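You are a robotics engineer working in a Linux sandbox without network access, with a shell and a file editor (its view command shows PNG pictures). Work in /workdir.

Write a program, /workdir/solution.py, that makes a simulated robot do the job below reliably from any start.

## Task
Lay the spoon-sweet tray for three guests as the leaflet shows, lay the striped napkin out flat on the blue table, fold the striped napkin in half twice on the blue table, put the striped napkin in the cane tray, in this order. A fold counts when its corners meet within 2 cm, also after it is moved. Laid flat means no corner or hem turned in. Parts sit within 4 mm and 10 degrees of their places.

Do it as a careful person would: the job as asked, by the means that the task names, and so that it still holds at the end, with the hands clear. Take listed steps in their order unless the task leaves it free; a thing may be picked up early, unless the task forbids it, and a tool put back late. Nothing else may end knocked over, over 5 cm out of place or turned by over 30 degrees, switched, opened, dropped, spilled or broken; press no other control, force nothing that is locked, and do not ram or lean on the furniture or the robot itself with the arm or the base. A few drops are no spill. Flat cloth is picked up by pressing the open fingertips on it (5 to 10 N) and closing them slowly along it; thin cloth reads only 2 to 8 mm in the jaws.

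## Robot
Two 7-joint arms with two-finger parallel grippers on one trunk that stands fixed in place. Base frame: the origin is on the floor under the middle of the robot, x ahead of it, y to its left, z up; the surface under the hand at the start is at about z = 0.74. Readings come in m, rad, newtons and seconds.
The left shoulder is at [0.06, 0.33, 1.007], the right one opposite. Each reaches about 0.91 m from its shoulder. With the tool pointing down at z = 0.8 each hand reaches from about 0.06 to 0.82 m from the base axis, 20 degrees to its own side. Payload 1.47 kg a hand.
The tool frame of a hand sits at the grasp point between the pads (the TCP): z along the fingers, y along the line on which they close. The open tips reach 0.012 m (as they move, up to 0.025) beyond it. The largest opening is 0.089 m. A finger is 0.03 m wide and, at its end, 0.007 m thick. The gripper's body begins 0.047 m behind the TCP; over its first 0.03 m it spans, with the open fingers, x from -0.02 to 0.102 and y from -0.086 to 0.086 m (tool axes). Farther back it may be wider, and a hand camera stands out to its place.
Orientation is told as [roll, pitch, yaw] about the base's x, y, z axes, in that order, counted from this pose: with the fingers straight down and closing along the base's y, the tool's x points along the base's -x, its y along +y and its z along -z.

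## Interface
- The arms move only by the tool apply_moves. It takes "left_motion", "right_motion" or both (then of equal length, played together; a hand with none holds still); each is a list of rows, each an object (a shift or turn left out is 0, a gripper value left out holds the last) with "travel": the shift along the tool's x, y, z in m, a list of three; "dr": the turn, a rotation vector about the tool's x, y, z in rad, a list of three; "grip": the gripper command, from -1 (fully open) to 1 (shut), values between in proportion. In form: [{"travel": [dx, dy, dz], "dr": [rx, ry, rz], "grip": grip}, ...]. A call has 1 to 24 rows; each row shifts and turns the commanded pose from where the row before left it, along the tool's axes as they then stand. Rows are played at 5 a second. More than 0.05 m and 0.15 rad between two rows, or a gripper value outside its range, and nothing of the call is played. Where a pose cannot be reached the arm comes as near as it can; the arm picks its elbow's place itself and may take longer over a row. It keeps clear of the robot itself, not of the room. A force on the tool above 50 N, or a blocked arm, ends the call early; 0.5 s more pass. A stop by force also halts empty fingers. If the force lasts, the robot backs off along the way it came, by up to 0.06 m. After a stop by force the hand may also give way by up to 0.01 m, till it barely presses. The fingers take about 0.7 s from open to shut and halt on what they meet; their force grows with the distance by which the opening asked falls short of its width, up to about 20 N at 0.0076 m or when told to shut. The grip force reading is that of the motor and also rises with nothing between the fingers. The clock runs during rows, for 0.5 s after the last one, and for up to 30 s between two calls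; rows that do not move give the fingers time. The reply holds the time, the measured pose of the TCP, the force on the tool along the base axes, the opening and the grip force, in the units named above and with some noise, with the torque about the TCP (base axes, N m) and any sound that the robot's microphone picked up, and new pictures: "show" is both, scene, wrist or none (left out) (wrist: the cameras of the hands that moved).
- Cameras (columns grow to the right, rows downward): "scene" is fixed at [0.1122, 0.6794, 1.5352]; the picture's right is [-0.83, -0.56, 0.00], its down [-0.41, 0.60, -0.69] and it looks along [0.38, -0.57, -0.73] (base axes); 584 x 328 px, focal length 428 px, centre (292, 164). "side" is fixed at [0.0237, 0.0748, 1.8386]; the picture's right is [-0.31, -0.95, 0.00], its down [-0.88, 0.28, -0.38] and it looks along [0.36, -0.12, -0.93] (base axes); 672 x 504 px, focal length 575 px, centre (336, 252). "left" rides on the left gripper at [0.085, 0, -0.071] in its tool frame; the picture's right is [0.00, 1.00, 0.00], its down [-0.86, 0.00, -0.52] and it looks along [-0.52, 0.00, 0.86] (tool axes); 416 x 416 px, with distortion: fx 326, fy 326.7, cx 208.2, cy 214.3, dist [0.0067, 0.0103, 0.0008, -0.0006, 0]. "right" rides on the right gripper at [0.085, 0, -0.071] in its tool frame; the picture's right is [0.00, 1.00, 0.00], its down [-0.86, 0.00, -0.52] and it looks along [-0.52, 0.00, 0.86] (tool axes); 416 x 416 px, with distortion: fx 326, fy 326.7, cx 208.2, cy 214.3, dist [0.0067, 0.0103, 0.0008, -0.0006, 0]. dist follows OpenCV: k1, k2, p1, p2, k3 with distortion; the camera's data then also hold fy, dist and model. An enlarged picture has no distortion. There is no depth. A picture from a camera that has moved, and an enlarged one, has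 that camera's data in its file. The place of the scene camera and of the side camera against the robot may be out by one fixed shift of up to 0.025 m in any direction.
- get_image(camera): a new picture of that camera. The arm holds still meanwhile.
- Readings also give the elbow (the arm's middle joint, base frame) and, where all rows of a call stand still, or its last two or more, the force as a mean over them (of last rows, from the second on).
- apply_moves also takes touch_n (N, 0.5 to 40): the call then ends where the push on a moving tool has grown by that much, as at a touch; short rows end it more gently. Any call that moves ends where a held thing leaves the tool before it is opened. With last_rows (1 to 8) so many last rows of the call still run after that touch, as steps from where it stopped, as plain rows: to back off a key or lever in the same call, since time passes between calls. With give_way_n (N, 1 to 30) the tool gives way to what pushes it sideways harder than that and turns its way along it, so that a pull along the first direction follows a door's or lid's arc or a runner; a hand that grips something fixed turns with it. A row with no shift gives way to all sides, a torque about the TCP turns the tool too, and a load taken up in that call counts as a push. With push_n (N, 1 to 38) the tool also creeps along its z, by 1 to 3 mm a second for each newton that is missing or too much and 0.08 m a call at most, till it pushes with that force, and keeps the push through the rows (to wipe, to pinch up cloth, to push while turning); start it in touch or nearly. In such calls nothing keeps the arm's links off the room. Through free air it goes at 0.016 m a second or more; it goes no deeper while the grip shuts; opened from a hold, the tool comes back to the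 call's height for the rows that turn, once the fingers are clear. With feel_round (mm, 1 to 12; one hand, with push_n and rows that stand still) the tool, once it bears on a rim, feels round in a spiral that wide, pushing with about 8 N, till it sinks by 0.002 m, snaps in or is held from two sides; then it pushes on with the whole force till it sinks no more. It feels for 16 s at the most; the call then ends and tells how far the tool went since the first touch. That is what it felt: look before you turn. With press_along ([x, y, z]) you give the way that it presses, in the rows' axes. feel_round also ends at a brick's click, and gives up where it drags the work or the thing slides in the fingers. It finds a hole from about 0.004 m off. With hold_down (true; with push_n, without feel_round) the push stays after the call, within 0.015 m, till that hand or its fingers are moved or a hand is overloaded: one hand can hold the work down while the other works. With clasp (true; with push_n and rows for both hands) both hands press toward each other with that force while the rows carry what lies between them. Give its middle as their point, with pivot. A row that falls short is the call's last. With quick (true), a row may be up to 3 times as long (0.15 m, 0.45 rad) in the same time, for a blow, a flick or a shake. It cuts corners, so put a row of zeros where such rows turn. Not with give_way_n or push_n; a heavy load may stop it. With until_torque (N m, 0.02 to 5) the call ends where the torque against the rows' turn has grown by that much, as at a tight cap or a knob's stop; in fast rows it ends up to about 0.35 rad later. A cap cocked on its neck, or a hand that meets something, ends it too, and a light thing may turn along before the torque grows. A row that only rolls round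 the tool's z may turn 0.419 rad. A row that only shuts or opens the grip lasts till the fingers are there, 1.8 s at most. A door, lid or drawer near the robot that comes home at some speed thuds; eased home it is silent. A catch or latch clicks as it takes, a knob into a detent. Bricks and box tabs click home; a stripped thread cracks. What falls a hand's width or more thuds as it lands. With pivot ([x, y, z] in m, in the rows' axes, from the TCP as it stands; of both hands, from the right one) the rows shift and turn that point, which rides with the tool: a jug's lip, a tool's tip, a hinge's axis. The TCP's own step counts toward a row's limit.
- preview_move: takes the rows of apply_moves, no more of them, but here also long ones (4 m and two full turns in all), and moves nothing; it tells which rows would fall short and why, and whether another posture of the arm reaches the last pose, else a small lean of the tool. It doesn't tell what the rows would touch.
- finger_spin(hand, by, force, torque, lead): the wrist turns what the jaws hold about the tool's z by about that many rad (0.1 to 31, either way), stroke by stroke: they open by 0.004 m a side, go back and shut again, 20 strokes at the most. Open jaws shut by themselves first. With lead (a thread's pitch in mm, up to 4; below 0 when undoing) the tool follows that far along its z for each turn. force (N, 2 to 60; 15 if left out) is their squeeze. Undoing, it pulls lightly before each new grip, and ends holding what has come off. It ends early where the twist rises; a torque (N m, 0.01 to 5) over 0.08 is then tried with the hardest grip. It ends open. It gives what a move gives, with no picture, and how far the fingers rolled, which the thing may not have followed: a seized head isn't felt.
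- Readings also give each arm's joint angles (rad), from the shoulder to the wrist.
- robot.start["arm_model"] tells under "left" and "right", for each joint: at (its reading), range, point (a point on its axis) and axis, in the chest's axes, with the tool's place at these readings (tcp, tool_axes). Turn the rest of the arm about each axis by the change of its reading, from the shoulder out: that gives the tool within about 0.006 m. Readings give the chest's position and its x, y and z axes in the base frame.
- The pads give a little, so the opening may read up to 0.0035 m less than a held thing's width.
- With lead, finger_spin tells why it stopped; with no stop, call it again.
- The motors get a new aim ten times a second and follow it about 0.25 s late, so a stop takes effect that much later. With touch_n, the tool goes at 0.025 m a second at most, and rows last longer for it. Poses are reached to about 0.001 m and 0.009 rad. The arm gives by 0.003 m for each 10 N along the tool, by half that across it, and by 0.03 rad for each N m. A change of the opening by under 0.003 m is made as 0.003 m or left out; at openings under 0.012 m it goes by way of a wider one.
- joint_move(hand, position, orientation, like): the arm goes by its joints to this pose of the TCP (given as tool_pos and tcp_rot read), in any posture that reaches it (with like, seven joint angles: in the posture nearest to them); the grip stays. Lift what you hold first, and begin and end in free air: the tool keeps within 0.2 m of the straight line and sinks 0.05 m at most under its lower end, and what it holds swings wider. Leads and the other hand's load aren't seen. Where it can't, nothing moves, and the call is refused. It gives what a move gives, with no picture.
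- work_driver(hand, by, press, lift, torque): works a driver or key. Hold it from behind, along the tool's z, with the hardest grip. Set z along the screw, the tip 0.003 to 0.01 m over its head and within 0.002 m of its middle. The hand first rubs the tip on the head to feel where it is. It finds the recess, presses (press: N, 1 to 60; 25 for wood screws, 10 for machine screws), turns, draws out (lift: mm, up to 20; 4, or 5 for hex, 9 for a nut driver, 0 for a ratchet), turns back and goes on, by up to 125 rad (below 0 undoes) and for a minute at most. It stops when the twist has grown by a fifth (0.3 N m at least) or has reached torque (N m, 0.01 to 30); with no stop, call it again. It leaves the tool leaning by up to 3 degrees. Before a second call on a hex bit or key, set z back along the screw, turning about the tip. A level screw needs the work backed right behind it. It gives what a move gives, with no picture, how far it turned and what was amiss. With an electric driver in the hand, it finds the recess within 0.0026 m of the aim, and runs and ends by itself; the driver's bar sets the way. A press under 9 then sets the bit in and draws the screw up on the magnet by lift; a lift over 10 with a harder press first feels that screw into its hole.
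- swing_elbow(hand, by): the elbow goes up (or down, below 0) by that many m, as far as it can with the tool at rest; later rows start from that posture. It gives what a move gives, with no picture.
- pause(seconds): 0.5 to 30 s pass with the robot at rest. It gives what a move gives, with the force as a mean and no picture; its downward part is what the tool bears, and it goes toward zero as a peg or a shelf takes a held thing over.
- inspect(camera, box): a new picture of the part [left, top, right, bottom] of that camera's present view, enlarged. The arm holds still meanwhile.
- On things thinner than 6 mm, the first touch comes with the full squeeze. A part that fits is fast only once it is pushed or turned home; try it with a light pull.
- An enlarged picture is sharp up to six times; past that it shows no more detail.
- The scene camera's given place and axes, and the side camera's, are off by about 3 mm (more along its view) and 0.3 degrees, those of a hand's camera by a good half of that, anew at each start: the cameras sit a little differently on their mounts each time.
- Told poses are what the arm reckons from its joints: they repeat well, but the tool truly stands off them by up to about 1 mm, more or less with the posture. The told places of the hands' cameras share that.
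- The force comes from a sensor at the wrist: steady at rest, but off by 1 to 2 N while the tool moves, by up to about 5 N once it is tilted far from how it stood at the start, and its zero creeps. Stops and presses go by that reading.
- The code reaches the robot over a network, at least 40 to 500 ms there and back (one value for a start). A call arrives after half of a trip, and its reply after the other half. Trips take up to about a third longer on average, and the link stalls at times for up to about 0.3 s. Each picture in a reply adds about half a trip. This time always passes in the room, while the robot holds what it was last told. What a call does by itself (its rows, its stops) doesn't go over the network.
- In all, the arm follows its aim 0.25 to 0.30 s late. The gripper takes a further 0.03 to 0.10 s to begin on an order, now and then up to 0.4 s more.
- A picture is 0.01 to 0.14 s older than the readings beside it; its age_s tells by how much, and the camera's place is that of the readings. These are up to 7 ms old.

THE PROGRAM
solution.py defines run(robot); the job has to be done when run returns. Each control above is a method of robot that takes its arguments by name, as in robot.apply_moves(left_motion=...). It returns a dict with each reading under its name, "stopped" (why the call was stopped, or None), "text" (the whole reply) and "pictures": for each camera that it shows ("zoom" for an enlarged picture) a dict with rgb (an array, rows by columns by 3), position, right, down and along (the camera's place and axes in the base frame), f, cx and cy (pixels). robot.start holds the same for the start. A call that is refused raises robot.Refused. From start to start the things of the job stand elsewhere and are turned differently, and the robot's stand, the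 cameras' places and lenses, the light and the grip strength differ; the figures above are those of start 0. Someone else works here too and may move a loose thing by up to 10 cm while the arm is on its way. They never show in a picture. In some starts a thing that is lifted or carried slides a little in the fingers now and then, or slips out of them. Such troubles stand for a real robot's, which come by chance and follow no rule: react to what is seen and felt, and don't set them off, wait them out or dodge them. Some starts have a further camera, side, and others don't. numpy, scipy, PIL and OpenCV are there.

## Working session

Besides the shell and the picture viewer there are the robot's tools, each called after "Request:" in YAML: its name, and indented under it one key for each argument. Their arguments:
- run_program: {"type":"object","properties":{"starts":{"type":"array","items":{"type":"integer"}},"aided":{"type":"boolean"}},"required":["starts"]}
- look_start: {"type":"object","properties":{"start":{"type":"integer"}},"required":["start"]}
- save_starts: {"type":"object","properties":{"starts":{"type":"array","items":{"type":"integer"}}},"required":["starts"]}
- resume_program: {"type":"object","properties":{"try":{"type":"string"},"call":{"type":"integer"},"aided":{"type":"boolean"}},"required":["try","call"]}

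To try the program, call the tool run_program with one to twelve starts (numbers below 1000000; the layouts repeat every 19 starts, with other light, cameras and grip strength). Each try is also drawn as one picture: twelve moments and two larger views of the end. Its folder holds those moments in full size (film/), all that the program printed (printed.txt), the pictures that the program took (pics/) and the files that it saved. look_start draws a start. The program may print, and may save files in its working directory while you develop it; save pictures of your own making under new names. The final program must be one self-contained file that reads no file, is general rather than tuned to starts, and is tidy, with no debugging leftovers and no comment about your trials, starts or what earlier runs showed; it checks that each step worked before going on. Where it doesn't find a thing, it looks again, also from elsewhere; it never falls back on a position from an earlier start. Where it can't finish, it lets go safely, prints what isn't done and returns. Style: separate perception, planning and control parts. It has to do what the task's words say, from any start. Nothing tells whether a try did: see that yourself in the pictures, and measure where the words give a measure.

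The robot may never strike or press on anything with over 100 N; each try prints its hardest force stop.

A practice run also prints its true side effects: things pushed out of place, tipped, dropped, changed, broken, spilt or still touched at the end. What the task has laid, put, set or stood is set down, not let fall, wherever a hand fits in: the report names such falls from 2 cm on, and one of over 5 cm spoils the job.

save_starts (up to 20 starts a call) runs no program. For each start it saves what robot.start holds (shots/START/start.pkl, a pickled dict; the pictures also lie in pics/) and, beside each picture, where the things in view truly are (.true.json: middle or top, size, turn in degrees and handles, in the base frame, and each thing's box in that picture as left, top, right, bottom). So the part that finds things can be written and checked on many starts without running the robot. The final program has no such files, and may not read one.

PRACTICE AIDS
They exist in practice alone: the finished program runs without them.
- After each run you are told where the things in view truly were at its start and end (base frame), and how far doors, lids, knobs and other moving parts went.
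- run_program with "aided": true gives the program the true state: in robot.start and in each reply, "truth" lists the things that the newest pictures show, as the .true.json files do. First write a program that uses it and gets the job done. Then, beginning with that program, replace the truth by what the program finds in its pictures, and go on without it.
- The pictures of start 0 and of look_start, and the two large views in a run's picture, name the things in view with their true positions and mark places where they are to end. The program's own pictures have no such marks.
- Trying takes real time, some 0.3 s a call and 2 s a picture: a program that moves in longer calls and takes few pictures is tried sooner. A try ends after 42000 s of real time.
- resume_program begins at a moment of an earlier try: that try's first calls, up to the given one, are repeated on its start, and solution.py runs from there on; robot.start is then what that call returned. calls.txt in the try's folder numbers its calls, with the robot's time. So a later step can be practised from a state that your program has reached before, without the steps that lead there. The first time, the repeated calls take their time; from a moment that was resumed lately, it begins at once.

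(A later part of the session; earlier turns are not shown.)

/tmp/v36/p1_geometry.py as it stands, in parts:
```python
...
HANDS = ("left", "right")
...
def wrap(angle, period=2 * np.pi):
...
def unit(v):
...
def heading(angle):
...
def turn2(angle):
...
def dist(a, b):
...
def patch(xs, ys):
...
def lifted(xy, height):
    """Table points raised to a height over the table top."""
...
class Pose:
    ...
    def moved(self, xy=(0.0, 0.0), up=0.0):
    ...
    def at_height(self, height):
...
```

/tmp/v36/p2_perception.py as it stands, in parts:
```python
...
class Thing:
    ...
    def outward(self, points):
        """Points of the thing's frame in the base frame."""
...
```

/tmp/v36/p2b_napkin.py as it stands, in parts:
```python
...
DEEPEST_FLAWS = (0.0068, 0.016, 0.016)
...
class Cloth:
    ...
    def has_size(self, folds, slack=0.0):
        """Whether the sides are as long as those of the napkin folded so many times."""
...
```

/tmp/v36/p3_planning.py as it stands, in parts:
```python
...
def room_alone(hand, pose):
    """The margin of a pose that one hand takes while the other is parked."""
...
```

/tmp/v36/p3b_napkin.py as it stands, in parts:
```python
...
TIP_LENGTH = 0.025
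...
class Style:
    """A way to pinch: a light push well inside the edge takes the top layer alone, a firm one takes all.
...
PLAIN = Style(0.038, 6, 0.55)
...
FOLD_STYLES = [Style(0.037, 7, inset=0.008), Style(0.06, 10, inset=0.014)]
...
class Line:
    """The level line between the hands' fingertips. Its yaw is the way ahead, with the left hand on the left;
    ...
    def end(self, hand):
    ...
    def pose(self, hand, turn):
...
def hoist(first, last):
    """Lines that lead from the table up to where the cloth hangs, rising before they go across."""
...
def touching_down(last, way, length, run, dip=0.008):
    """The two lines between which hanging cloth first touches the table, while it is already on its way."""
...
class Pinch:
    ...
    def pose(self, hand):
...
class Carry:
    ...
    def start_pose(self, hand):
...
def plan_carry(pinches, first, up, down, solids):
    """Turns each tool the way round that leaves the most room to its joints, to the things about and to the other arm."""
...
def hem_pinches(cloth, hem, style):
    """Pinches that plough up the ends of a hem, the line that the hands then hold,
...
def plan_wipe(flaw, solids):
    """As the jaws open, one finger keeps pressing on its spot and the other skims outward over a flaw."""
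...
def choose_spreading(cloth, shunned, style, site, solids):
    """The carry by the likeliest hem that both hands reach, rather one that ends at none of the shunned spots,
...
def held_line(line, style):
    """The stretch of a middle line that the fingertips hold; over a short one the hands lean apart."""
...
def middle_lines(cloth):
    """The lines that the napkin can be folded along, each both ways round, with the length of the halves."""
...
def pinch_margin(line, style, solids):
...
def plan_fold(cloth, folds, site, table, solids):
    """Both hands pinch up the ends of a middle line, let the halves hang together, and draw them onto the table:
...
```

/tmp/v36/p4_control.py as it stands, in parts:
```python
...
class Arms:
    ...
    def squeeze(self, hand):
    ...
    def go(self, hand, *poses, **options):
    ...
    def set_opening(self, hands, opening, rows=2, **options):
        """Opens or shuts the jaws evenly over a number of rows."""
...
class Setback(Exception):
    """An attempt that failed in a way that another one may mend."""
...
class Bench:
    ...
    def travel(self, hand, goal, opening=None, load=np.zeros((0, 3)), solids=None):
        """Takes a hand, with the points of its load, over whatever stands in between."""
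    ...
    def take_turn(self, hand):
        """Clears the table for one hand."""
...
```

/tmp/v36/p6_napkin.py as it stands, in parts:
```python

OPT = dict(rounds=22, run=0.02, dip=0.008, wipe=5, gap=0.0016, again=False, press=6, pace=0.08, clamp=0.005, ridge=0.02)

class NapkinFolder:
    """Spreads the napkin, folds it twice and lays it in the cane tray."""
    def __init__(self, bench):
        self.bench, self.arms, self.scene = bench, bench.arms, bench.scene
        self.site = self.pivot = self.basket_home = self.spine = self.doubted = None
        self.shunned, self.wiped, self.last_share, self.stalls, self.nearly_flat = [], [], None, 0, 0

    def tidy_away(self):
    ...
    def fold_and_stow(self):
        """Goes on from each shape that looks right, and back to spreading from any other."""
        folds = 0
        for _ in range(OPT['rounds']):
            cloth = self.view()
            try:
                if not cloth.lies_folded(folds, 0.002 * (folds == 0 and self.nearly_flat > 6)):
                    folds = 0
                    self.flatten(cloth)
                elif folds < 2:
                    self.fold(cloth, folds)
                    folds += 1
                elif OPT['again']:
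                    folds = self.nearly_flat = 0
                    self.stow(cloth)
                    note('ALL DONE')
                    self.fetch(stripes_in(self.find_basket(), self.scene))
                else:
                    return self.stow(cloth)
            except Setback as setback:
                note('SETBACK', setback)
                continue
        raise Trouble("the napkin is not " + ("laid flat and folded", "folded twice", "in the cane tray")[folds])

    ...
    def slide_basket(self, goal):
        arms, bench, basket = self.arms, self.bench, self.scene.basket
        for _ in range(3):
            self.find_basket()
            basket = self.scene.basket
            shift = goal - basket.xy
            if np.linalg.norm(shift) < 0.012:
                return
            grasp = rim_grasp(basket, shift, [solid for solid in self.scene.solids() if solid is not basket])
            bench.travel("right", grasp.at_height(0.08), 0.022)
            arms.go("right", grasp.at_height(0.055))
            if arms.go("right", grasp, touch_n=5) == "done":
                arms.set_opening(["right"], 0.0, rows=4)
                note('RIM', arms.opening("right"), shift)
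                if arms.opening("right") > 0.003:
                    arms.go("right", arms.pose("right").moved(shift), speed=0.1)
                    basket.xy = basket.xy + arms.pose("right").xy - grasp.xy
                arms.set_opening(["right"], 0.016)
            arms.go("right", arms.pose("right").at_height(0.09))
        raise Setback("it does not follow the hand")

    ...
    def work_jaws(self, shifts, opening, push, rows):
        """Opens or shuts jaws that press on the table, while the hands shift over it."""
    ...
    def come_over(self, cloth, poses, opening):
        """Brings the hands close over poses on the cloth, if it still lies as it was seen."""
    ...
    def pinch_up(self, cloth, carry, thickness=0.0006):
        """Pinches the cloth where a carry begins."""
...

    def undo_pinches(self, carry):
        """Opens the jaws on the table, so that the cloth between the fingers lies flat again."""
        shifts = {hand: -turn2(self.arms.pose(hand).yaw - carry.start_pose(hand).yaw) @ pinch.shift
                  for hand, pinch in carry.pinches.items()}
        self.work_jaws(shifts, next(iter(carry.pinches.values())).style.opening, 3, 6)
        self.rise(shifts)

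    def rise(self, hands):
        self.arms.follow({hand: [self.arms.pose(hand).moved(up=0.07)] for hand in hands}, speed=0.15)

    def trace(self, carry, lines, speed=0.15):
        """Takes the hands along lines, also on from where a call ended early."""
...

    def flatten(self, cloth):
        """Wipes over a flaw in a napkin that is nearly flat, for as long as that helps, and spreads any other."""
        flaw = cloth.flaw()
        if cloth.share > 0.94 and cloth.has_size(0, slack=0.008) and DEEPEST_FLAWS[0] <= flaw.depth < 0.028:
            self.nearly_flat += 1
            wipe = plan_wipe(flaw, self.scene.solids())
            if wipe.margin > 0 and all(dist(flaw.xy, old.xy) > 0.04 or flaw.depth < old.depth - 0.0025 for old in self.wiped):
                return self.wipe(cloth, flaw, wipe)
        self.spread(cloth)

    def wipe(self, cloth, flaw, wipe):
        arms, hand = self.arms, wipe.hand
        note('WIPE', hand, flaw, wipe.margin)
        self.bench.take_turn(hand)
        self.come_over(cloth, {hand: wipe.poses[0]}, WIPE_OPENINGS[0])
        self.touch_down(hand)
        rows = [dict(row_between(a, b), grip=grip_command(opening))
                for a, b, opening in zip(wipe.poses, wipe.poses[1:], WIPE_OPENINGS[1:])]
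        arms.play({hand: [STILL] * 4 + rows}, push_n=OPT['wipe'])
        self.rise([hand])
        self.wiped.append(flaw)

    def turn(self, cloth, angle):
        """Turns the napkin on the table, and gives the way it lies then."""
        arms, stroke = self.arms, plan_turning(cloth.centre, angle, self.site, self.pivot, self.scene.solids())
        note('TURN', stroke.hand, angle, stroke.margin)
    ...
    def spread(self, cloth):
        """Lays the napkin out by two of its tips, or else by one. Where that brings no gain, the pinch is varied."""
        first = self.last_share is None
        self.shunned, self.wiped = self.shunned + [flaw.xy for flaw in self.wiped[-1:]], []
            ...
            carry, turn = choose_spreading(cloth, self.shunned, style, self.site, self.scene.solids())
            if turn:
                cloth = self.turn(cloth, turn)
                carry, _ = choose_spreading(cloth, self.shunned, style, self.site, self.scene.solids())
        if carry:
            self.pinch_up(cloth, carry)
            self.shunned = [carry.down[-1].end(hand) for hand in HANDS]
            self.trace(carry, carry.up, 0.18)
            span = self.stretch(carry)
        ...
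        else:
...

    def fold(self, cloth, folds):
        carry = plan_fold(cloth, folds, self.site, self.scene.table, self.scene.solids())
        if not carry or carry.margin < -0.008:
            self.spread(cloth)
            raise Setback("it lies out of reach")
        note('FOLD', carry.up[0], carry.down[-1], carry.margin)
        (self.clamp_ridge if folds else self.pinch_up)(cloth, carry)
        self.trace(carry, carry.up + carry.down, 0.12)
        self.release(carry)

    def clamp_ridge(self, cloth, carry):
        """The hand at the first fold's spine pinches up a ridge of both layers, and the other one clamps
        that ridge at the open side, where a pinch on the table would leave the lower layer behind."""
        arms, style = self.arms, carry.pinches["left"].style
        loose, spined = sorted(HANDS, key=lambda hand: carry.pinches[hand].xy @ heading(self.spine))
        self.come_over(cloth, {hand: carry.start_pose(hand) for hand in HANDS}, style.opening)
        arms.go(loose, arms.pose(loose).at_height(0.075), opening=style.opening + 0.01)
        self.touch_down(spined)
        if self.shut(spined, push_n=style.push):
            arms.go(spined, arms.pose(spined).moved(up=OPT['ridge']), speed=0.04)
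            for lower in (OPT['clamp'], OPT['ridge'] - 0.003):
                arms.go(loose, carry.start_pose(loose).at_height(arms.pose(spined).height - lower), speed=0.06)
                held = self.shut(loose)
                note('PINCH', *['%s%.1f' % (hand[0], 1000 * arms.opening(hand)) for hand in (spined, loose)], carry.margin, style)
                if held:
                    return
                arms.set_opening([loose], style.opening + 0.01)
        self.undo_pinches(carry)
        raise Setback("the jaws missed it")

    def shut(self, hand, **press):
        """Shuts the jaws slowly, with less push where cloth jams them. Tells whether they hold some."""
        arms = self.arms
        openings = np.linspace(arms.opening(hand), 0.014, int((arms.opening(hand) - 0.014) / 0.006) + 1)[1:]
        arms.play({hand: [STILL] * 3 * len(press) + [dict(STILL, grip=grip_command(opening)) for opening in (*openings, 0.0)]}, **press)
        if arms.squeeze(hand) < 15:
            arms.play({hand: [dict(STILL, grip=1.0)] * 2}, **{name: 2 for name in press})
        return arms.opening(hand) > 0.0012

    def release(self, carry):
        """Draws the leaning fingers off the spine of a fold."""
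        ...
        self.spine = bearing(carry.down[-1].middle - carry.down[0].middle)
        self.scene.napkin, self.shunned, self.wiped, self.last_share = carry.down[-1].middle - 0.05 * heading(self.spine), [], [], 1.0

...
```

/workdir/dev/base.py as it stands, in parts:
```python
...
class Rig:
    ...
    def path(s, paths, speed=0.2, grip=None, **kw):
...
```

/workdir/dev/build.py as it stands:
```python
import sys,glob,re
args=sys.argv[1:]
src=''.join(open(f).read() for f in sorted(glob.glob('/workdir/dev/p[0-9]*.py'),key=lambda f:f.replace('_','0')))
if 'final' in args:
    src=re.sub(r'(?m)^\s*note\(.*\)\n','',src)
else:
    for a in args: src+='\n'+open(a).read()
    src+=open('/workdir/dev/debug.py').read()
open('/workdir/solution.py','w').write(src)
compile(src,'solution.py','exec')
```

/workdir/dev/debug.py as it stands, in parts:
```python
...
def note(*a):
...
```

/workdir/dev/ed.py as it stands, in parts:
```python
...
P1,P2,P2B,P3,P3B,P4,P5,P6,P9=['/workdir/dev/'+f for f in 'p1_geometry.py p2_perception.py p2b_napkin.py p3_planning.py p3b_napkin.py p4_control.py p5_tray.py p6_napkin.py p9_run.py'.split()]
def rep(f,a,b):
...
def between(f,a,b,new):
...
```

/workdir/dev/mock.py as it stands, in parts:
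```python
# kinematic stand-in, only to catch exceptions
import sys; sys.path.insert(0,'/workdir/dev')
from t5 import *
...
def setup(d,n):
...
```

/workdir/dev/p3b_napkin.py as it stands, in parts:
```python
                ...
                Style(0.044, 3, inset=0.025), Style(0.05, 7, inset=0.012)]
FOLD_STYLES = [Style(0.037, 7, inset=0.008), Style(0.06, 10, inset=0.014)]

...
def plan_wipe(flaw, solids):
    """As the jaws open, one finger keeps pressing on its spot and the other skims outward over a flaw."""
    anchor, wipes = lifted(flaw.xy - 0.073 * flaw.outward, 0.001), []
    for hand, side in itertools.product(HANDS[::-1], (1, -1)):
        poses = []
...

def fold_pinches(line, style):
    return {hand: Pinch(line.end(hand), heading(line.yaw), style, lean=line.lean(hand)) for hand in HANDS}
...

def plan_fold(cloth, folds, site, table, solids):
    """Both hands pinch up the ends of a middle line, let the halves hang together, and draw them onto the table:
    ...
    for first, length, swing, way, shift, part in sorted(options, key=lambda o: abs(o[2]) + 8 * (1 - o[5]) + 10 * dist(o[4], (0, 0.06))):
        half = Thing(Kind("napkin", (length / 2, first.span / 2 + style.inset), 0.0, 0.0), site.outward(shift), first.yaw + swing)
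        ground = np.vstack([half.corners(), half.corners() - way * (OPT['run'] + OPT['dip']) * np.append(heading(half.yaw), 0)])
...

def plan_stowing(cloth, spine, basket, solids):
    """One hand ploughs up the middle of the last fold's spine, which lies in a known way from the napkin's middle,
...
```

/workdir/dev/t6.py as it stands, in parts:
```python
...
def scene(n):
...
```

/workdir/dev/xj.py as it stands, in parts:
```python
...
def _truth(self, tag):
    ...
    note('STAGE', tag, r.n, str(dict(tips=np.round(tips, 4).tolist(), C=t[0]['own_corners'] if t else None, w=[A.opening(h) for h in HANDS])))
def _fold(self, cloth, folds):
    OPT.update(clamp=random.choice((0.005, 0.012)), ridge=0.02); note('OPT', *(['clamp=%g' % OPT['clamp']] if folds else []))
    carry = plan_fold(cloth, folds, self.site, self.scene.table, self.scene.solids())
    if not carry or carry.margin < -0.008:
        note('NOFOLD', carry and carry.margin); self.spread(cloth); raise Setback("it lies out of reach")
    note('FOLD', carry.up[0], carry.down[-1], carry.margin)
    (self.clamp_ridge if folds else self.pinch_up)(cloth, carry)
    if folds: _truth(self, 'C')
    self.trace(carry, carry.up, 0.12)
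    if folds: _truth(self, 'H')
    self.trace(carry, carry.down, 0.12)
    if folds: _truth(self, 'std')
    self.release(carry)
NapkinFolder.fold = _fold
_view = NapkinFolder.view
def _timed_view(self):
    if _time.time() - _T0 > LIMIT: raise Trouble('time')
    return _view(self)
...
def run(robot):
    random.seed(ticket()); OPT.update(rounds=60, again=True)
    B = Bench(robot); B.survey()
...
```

```bash
cd /workdir; mkdir -p dev/old/v37; cp dev/p*.py dev/old/v37/; cat > /tmp/e.py <<'E'
import sys; sys.path.insert(0,'/workdir/dev')
from ed import *
rep(P3B,"Style(0.06, 10, inset=0.014)]","Style(0.044, 8, inset=0.008)]\nNIP_OPENING = 0.04\nNIP_HEIGHT = TIP_LENGTH + 0.004")
rep(P3B,"anchor, wipes = lifted(flaw.xy - 0.073 * flaw.outward, 0.001), []","anchor, wipes = lifted(flaw.xy - max(0.073, 2 * flaw.depth + 0.025) * flaw.outward, 0.001), []")
rep(P3B,"def fold_pinches(line, style):",'''def plan_flip(cloth, flaw, site, solids):
    """Both hands let the napkin hang by a hem far from a flaw, lay its lower part down on its face,
    and the rest back over that."""
    corners, carries = cloth.corners(), []
    hems = [Line.between(corners[k], corners[k - step]) for k in range(4) for step in (1, 3)]
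    for hem, shift in itertools.product(hems, patch((0.0, -0.04, 0.04), (0.02, -0.01))):
        if dist(hem.middle, flaw.xy) > 0.22 and abs(wrap(hem.yaw - site.yaw)) < 2.2:
            pinches, first, way, hanging = hem_pinches(cloth, replace(hem, span=hem.span - 0.008), PLAIN)
            middle, upper = Line(site.outward(shift), first.yaw + wrap(site.yaw - first.yaw), first.span), hanging - 0.17
            turning = middle.moved(-way * 0.115, upper + 0.004)
            down = touching_down(turning.moved(-way * upper, 0), -way, hanging, 0.04) + [
                turning, middle.moved(-way * 0.03, 0.03), middle.moved(0, 0.018), middle.moved(0, 0.008)]
            carries.append(plan_carry(pinches, first, hoist(first, down[0]), down, solids))
            if carries[-1].margin > 0.006:
                break
    return max(carries, key=lambda carry: carry.margin, default=None)


def fold_pinches(line, style):''')
between(P3B,"def plan_fold(cloth, folds,","        half = Thing(",'''def plan_fold(cloth, folds, wavy_hem, site, table, solids):
    """Both hands pinch up the ends of a middle line, let the halves hang together, and draw them onto the table:
    on the left of the site, where both hands reach, and turned so that they can take the next middle line.
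    A hem that pinches have left wavy is rather laid on top, since it would curl up inside the fold."""
    style, options, best = FOLD_STYLES[folds], [], None
    for line, length in middle_lines(cloth):
        first = held_line(line, style)
        if abs(wrap(first.yaw - site.yaw)) < 2.2 and pinch_margin(first, style, solids) > -0.005:
            options += [(first, length, *choice) for choice in itertools.product(
                np.linspace(-1.75, 1.75, 15), (-1, 1), patch((0.0, 0.04, -0.04), (0.06, 0.1, 0.02)), (1.0, 0.7))]

    def cost(first, length, swing, way, shift, part):
        return abs(swing) + 8 * (1 - part) + 10 * dist(shift, (0, 0.06)) + 2 * way * wavy_hem @ heading(first.yaw)

    for first, length, swing, way, shift, part in sorted(options, key=lambda option: cost(*option)):
''')
rep(P3B,"def plan_stowing(",'''def plan_nips(carry, spine):
    """The hand that best reaches all of a middle line, and its poses along that line from the first fold's spine on."""
    ends = sorted((pinch.xy for pinch in carry.pinches.values()), key=lambda xy: -xy @ heading(spine))
    nips = {hand: [replace(pinch, xy=xy).pose(hand).at_height(NIP_HEIGHT) for xy in np.linspace(0.95 * ends[0] + 0.05 * ends[1], ends[1], 5)]
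            for hand, pinch in carry.pinches.items()}
    return max(nips.items(), key=lambda item: min(0.02, *(room_alone(item[0], pose) for pose in item[1]))
               - 0.01 * dist(item[1][-1].xy, carry.start_pose(item[0]).xy))


def plan_stowing(''')
rep(P6,"clamp=0.005, ridge=0.02)","extra=0.008)")
rep(P6,"        self.shunned, self.wiped, self.last_share, self.stalls, self.nearly_flat = [], [], None, 0, 0\n",
"        self.shunned, self.wiped, self.wavy_hem = [], [], np.zeros(2)\n        self.last_share, self.stalls, self.nearly_flat = None, 0, 0\n")
rep(P6,"0.002 * (folds == 0 and self.nearly_flat > 6)","0.002 * (folds == 0 and self.nearly_flat > 12)")
rep(P6,'''        for _ in range(3):
            unshut = [hand for hand in hands if arms.squeeze(hand) < 10]
            if unshut:
                arms.set_opening(unshut, 0.0, rows=1, push_n=style.push)
''','''        if arms.readings["stopped"]:
            arms.set_opening(hands, 0.0, rows=3, push_n=style.push)
''')
between(P6,"    def undo_pinches(","    def rise(",'''    def undo_pinches(self, carry):
        """Opens the jaws on the table, a little wider than they were, so that the cloth between the fingers lies flat again."""
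        opening = next(iter(carry.pinches.values())).style.opening
        shifts = {hand: -turn2(self.arms.pose(hand).yaw - carry.start_pose(hand).yaw) @ pinch.shift * (1 + OPT['extra'] / opening)
                  for hand, pinch in carry.pinches.items()}
        self.work_jaws(shifts, opening + OPT['extra'], 3, 7)
        self.rise(shifts)

''')
between(P6,"    def flatten(","    def wipe(",'''    def flatten(self, cloth):
        """Wipes over a flaw in a napkin that is nearly flat, for as long as that helps. A flaw that outlasts
        wiping and spreading is tucked under, so the napkin is turned over. Any other napkin is spread."""
        flaw, solids = cloth.flaw(), self.scene.solids()
        if cloth.share > 0.94 and cloth.has_size(0, slack=0.012) and DEEPEST_FLAWS[0] <= flaw.depth < 0.04:
            self.nearly_flat += 1
            wipe = plan_wipe(flaw, solids)
            if wipe.margin > 0 and all(dist(flaw.xy, old.xy) > 0.04 or flaw.depth < old.depth - 0.0025 for old in self.wiped):
                return self.wipe(cloth, flaw, wipe)
            self.vain_wipes += 1
            flip = self.vain_wipes > (flaw.depth < 0.011) and plan_flip(cloth, flaw, self.site, solids)
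            if flip and flip.margin > -0.002:
                return self.flip(cloth, flip)
        self.spread(cloth)

    def flip(self, cloth, carry):
        """Lays the napkin with its free hem upside down, for the next spreading to take it by that hem."""
        note('FLIP', carry.down[-1], carry.margin)
        self.pinch_up(cloth, carry)
        self.trace(carry, carry.up + carry.down)
        self.undo_pinches(carry)
        self.scene.napkin, self.shunned, self.wiped = self.site.xy, [carry.down[2].end(hand) for hand in HANDS], []
        self.last_share, self.vain_wipes, self.may_turn = 0.4, 0, False

''')
rep(P6,"self.last_share, self.stalls, self.nearly_flat = None, 0, 0\n","self.last_share, self.may_turn, self.stalls, self.nearly_flat, self.vain_wipes = None, True, 0, 0, 0\n")
rep(P6,'''            if turn:
                cloth = self.turn(cloth, turn)
                carry, _ = choose_spreading(cloth, self.shunned, style, self.site, self.scene.solids())
''','''            turning = turn and (not carry or self.may_turn and cloth.share < 0.94)
            self.may_turn = not turning
            if turning:
                cloth = self.turn(cloth, turn)
                carry, _ = choose_spreading(cloth, self.shunned, style, self.site, self.scene.solids())
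''')
rep(P6,"            self.shunned = [carry.down[-1].end(hand) for hand in HANDS]\n","            self.shunned, self.wavy_hem = [carry.down[-1].end(hand) for hand in HANDS], unit(carry.down[-1].middle - self.site.xy)\n")
between(P6,"    def fold(self","    def release(",'''    def fold(self, cloth, folds):
        carry = plan_fold(cloth, folds, self.wavy_hem, self.site, self.scene.table, self.scene.solids())
        if not carry or carry.margin < -0.008:
            self.spread(cloth)
            raise Setback("it lies out of reach")
        note('FOLD', carry.up[0], carry.down[-1], carry.margin)
        (self.crease if folds else self.pinch_up)(cloth, carry)
        self.trace(carry, carry.up + carry.down, 0.12)
        self.release(carry)

    def crease(self, cloth, carry):
        """A pinch on the table is sure of both layers only at the first fold's spine. So one hand raises a ridge
        there and nips it along to the open side, and then both hands clamp the ends of that ridge."""
        arms, style = self.arms, FOLD_STYLES[1]
        hand, nips = plan_nips(carry, self.spine)
        other, held = HANDS[hand == "left"], []
        self.bench.take_turn(hand)
        self.come_over(cloth, {hand: nips[0]}, style.opening)
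        self.work_jaws({hand: np.zeros(2)}, 0.0, style.push, 9)
        arms.go(hand, nips[0], speed=0.03)
        for nip in nips[1:]:
            held.append(arms.opening(hand))
            if held[-1] < 0.0012:
                self.work_jaws({hand: np.zeros(2)}, style.opening, 3, 6)
                self.rise([hand])
                raise Setback("the jaws missed it")
            arms.set_opening([hand], NIP_OPENING)
            arms.go(hand, nip, speed=0.08)
            if nip is not nips[-1]:
                arms.set_opening([hand], 0.0, rows=5)
        arms.go(hand, carry.start_pose(hand).at_height(NIP_HEIGHT), speed=0.08)
        self.bench.travel(other, carry.start_pose(other).at_height(0.1), NIP_OPENING)
        arms.go(other, carry.start_pose(other).at_height(NIP_HEIGHT), speed=0.08)
        arms.set_opening(HANDS, 0.0, rows=6)
        note('PINCH', *['%s%.1f' % (h[0], 1000 * arms.opening(h)) for h in HANDS], carry.margin, style, 'NIPS', hand, dist(arms.pose(hand).xy, nips[-1].xy) < 0.03, np.array(held) * 1000)
        if min(map(arms.opening, HANDS)) < 0.0012:
            self.undo_pinches(carry)
            raise Setback("the jaws missed it")

''')
rep(P6,"self.scene.napkin, self.shunned, self.wiped, self.last_share = carry.down[-1].middle - 0.05 * heading(self.spine), [], [], 1.0",
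"self.scene.napkin = carry.down[-1].middle - 0.05 * heading(self.spine)\n        self.shunned, self.wiped, self.wavy_hem, self.last_share, self.vain_wipes = [], [], np.zeros(2), 1.0, 0")
E
python3 /tmp/e.py; cat dev/mock.py | head -60; cat dev/t6.py | head -30
```

```text
# kinematic stand-in, only to catch exceptions
import sys; sys.path.insert(0,'/workdir/dev')
from t5 import *
import lib
class Mock:
    class Refused(Exception): pass
    def __init__(s,v):
        s.start=dict(v.picture['readings']); s.r=dict(s.start); s.v=v; s.n=0; s.floor=0.026; s.held=0.002; s.calls=[]
    def put(s,h,p,R):
        s.r[h+'_tool_pos']=list(p); s.r[h+'_tcp_rot']=list(Rotation.from_matrix(R@TOOL_DOWN).as_euler('xyz'))
        P=Pose.from_axes(p,R,0); j=list(s.r[h+'_joint angles']); j[6]=(arm_posture(h,P)[2]-np.pi)*SIDE[h]; j[2]=0; s.r[h+'_joint angles']=j
    def apply_moves(s,touch_n=None,**kw):
        s.n+=1; s.r=dict(s.r,stopped=None,text=''); L=set()
        for h in HANDS:
            rows=kw.get(h+'_motion')
            if rows is None: continue
            assert 1<=len(rows)<=24; L.add(len(rows))
            p=np.array(s.r[h+'_tool_pos']); R=Rotation.from_euler('xyz',s.r[h+'_tcp_rot']).as_matrix()@TOOL_DOWN
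            for r in rows:
                t=np.array(r.get('travel',[0,0,0])); d=np.array(r.get('dr',[0,0,0.])); assert np.linalg.norm(t)<=0.05 and np.linalg.norm(d)<=0.15 and abs(r.get('grip',0))<=1 and len(t)==3,r
                p=p+R@t; R=R@rotation(d)
                if 'grip' in r: s.r[h+'_width']=max((1-r['grip'])/2*MAX_OPENING,s.held); s.r[h+'_grip_force']=20*(r['grip']>0.95)
                if touch_n and p[2]-TABLE_Z<s.floor: p[2]=TABLE_Z+s.floor; s.r['stopped']='as was asked'; break
            s.put(h,p,R); s.calls.append((h,Pose.from_axes(p,R,0),reach_margin(h,Pose.from_axes(p,R,0))))
        assert len(L)==1
        return s.r
    def get_image(s,camera): return {'pictures':{camera:s.v.picture}}
    def pause(s,**k): return s.r
    swing_elbow=joint_move=pause
def setup(d,n):
    for l in open(d+'/log.txt'):
        if l.startswith('SITE'): x=[float(a) for a in re.findall(r'-?\d+\.\d*',l)]; site=Thing(NAPKIN,np.array(x[:2]),x[2])
    v=load(f'{d}/c{n:03d}.pkl'); t=[t for t in v.truth if t['name']=='striped napkin'][0]
    S=scene_of(d); S.loose=[]; S.seated=[(k,p) for k in (JAR,GLASS,DISH) for p in POCKETS[k.name]]; S.forks_in_block=[]; S.forks_in_rack=list(SLOTS)
    O=[q for q in S.solids() if q is not S.basket]; pv=plan_pivot(site,O); S.basket.xy=S.basket.xy+plan_shift(S.basket,site,pv,S.table,O)
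    B=Bench(Mock(v)); B.scene=S; F=NapkinFolder(B); F.site=site; F.pivot=pv; F.spine=0.0; c=Cloth([v],Grid.around(t['centre'][:2],0.28,0.001),S); F.view=lambda:c
    return F,c
if __name__=='__main__':
    d='/workdir/runs/031_start160'
    F,c=setup(d,486); F.flatten(c)
    F,c=setup(d,347); F.flatten(c); F.flatten(c)
    for i in range(5): F.flatten(c)
    F.turn(c,3.0)
    F,c=setup(d,401); F.fold(c,0)
    F,c=setup(d,416); F.arms.robot.held=0.003; F.fold(c,1); print(F.arms.robot.n)
    F.find_basket=lambda: F.bench.look('right'); F.arms.robot.held=0.01; F.scene.refresh=lambda *a,**k: True
    try: F.stow(setup(d,431)[1])
    except Setback as e: print(e)
    F.fetch(Thing(NAPKIN,F.scene.basket.xy))
import sys,time; sys.path.insert(0,'/workdir/dev')
from t5 import *
Line.__repr__ = lambda s: 'Line(%.3f %.3f y%.2f s%.3f h%.3f)' % (*s.middle, s.yaw, s.span, s.height)
class Sq(Cloth):
    def __init__(s,site,half):
        s.grid=Grid.around(site.xy,0.3,0.001); s.mask=(np.abs(site.inward(s.grid.xy))<half).all(-1); s.centre=site.xy; s.red=s.mask*0.0
        s.outline=s.grid.xy[s.mask&~ndimage.binary_erosion(s.mask)]; s.inside=(ndimage.distance_transform_edt(s.mask)-ndimage.distance_transform_edt(~s.mask))*0.001
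L=pickle.load(open('/workdir/dev/layouts.pk','rb'))
def scene(n):
    S=Scene(); o=L[n]
    def th(k,kind): t=o[k]; return Thing(kind,np.array((t.get('centre') or t.get('top'))[:2]),np.radians(t['yaw']))
    S.table=th('blue table',Kind('table',np.array(o['blue table']['size'][:2])/2,0,0)); S.tray=th('serving tray',TRAY); S.basket=th('cane tray',BASKET); S.block=th('fork block',BLOCK)
    S.leaflet=th('leaflet',LEAFLET); S.leaflet.yaw=wrap(S.leaflet.yaw+(np.pi/2 if o['leaflet']['size'][0]>0.3 else 0),np.pi)
    S.seated=[(k,p) for k in (JAR,GLASS,DISH) for p in POCKETS[k.name]]; S.forks_in_block=[]; S.forks_in_rack=list(SLOTS); return S
```

```bash
cd /workdir; cat > /tmp/e.py <<'E'
import sys; sys.path.insert(0,'/workdir/dev')
from ed import *
between(P6,"    def undo_pinches(","    def rise(",'''    def undo_pinches(self, carry, wider=0.0):
        """Opens the jaws on the table, so that the cloth between the fingers lies flat again."""
        opening = next(iter(carry.pinches.values())).style.opening
        shifts = {hand: -turn2(self.arms.pose(hand).yaw - carry.start_pose(hand).yaw) @ pinch.shift * (1 + wider / opening)
                  for hand, pinch in carry.pinches.items()}
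        self.work_jaws(shifts, opening + wider, 3, 7)
        self.rise(shifts)

''')
rep(P6,"        self.undo_pinches(carry)\n        self.scene.napkin = self.site.xy\n","        self.undo_pinches(carry, OPT['extra'])\n        self.scene.napkin = self.site.xy\n")
X='/workdir/dev/xj.py'
between(X,"def _fold(","NapkinFolder.fold",'''def _fold(self, cloth, folds):
    carry = plan_fold(cloth, folds, self.wavy_hem, self.site, self.scene.table, self.scene.solids())
    if not carry or carry.margin < -0.008:
        note('NOFOLD', carry and carry.margin); self.spread(cloth); raise Setback("it lies out of reach")
    note('FOLD', carry.up[0], carry.down[-1], carry.margin, 'WAVY', round(float(np.sign(carry.down[-1].tilt) * self.wavy_hem @ heading(carry.up[0].yaw)), 2))
    (self.crease if folds else self.pinch_up)(cloth, carry)
    _truth(self, 'C')
    self.trace(carry, carry.up, 0.12)
    _truth(self, 'H')
    self.trace(carry, carry.down, 0.12)
    _truth(self, 'std')
    self.release(carry)
_spread = NapkinFolder.spread
def _sp(self, cloth):
    OPT['extra'] = random.choice((0.0, 0.008, 0.016)); note('OPT', 'extra=%g' % OPT['extra']); _spread(self, cloth)
NapkinFolder.spread = _sp
''')
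rep(X,"78 * 60","75 * 60")
rep(X,"rounds=60","rounds=90")
M='/workdir/dev/mock.py'
rep(M,"    F.turn(c,3.0)\n","    F.turn(c,3.0)\n    F,c=setup('/workdir/runs/045_start247',652); F.flatten(c); F.flatten(c)\n")
E
python3 /tmp/e.py; time OMP_NUM_THREADS=1 python3 dev/mock.py 2>&1 | grep -v "^EDGE" | cut -c1-220 | tail -32
```

```text
WIPE right Flaw(xy=array([0.6113, 0.0449]), outward=array([0.4408, 0.8976]), depth=np.float64(0.01)) 0.0030235042559437243
TUG Tip(xy=array([0.376, 0.054]), outward=array([-0.6691,  0.7431]), turn=np.float64(1.2042771838760873), likeness=np.float32(0.11756567)) Line(middle=array([ 0.3488, -0.1323]), yaw=2.963834612632515, span=0.0, height=0.
PINCH r2.0 0.02248969485567348 Style(opening=0.038, push=6, cover=0.55, inset=0.0, turn=0.0)
PINCH l2.0 r2.0 0.021111754310909166 Style(opening=0.038, push=3, cover=1.0, inset=0.004, turn=0.0)
SPAN 0.18862794066627553 0.276 -0.1
PINCH l2.0 r2.0 -0.00016488392779498168 Style(opening=0.038, push=4, cover=0.5, inset=0.0, turn=1.5707963267948966)
SPAN 0.14452945988372026 0.276 -0.1
TUG Tip(xy=array([0.498, 0.07 ]), outward=array([0.3827, 0.9239]), turn=np.float64(1.0471975511965976), likeness=np.float32(0.78450924)) Line(middle=array([ 0.6111, -0.2447]), yaw=2.2780972450961725, span=0.0, height=0.3
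PINCH r2.0 0.03712588349459586 Style(opening=0.038, push=6, cover=0.55, inset=0.0, turn=0.0)
PINCH l2.0 r2.0 0.00530379252473403 Style(opening=0.044, push=3, cover=1.0, inset=0.025, turn=0.0)
SPAN 0.1468128059809497 0.276 -0.1
PINCH l2.0 r2.0 0.014872668282437641 Style(opening=0.05, push=7, cover=1.0, inset=0.012, turn=0.0)
SPAN 0.1761618573925695 0.276 -0.1
PINCH l2.0 r2.0 0.0030000000000000677 Style(opening=0.038, push=3, cover=1.0, inset=0.004, turn=0.0)
SPAN 0.19559204994068644 0.276 -0.09999999999999991
TURN right 3.0 0.033321800729836586
WIPE right Flaw(xy=array([ 0.5127, -0.0641]), outward=array([0.2824, 0.9593]), depth=np.float64(0.018248287590894658)) 0.01932697240940841
FLIP Line(middle=array([ 0.4384, -0.2224]), yaw=0.5, span=0.256551148888087, height=0.008, tilt=0.0, splay=0.0) 0.02106599019391843
PINCH l2.0 r2.0 0.02106599019391843 Style(opening=0.038, push=6, cover=0.55, inset=0.0, turn=0.0)
FOLD Line(middle=array([ 0.4817, -0.095 ]), yaw=1.5706050122471704, span=0.256244788515977, height=0.14534838008841822, tilt=0.0, splay=0.0) Line(middle=array([ 0.484 , -0.1264]), yaw=np.float64(1.5706050122471704), span
PINCH l2.0 r2.0 0.009943771890405791 Style(opening=0.037, push=7, cover=1.0, inset=0.008, turn=0.0)
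FOLD Line(middle=array([ 0.4834, -0.0248]), yaw=-0.03923347681349787, span=0.12319968245895534, height=0.14225612693580236, tilt=0.0, splay=0.06) Line(middle=array([ 0.5301, -0.0261]), yaw=np.float64(0.21076652318650213)
PINCH l3.0 r3.0 0.019536649330835366 Style(opening=0.044, push=8, cover=1.0, inset=0.008, turn=0.0) NIPS right True [3. 3. 3. 3.]
25
STOW Line(middle=array([ 0.441, -0.426]), yaw=np.float64(-0.16978079964282403), span=0.0, height=0.01, tilt=0.0, splay=0.0) 0.027764007708696373
it was moved
PINCH r10.0 0.02259702714967814 Style(opening=0.05, push=10, cover=1.0, inset=0.0, turn=0.0)
real	0m24.447s
user	0m23.129s
sys	0m1.783s
```

```bash
cd /workdir; rm -f dev/tickets/*; python3 dev/build.py dev/xj.py
```

```text
(no output)
```

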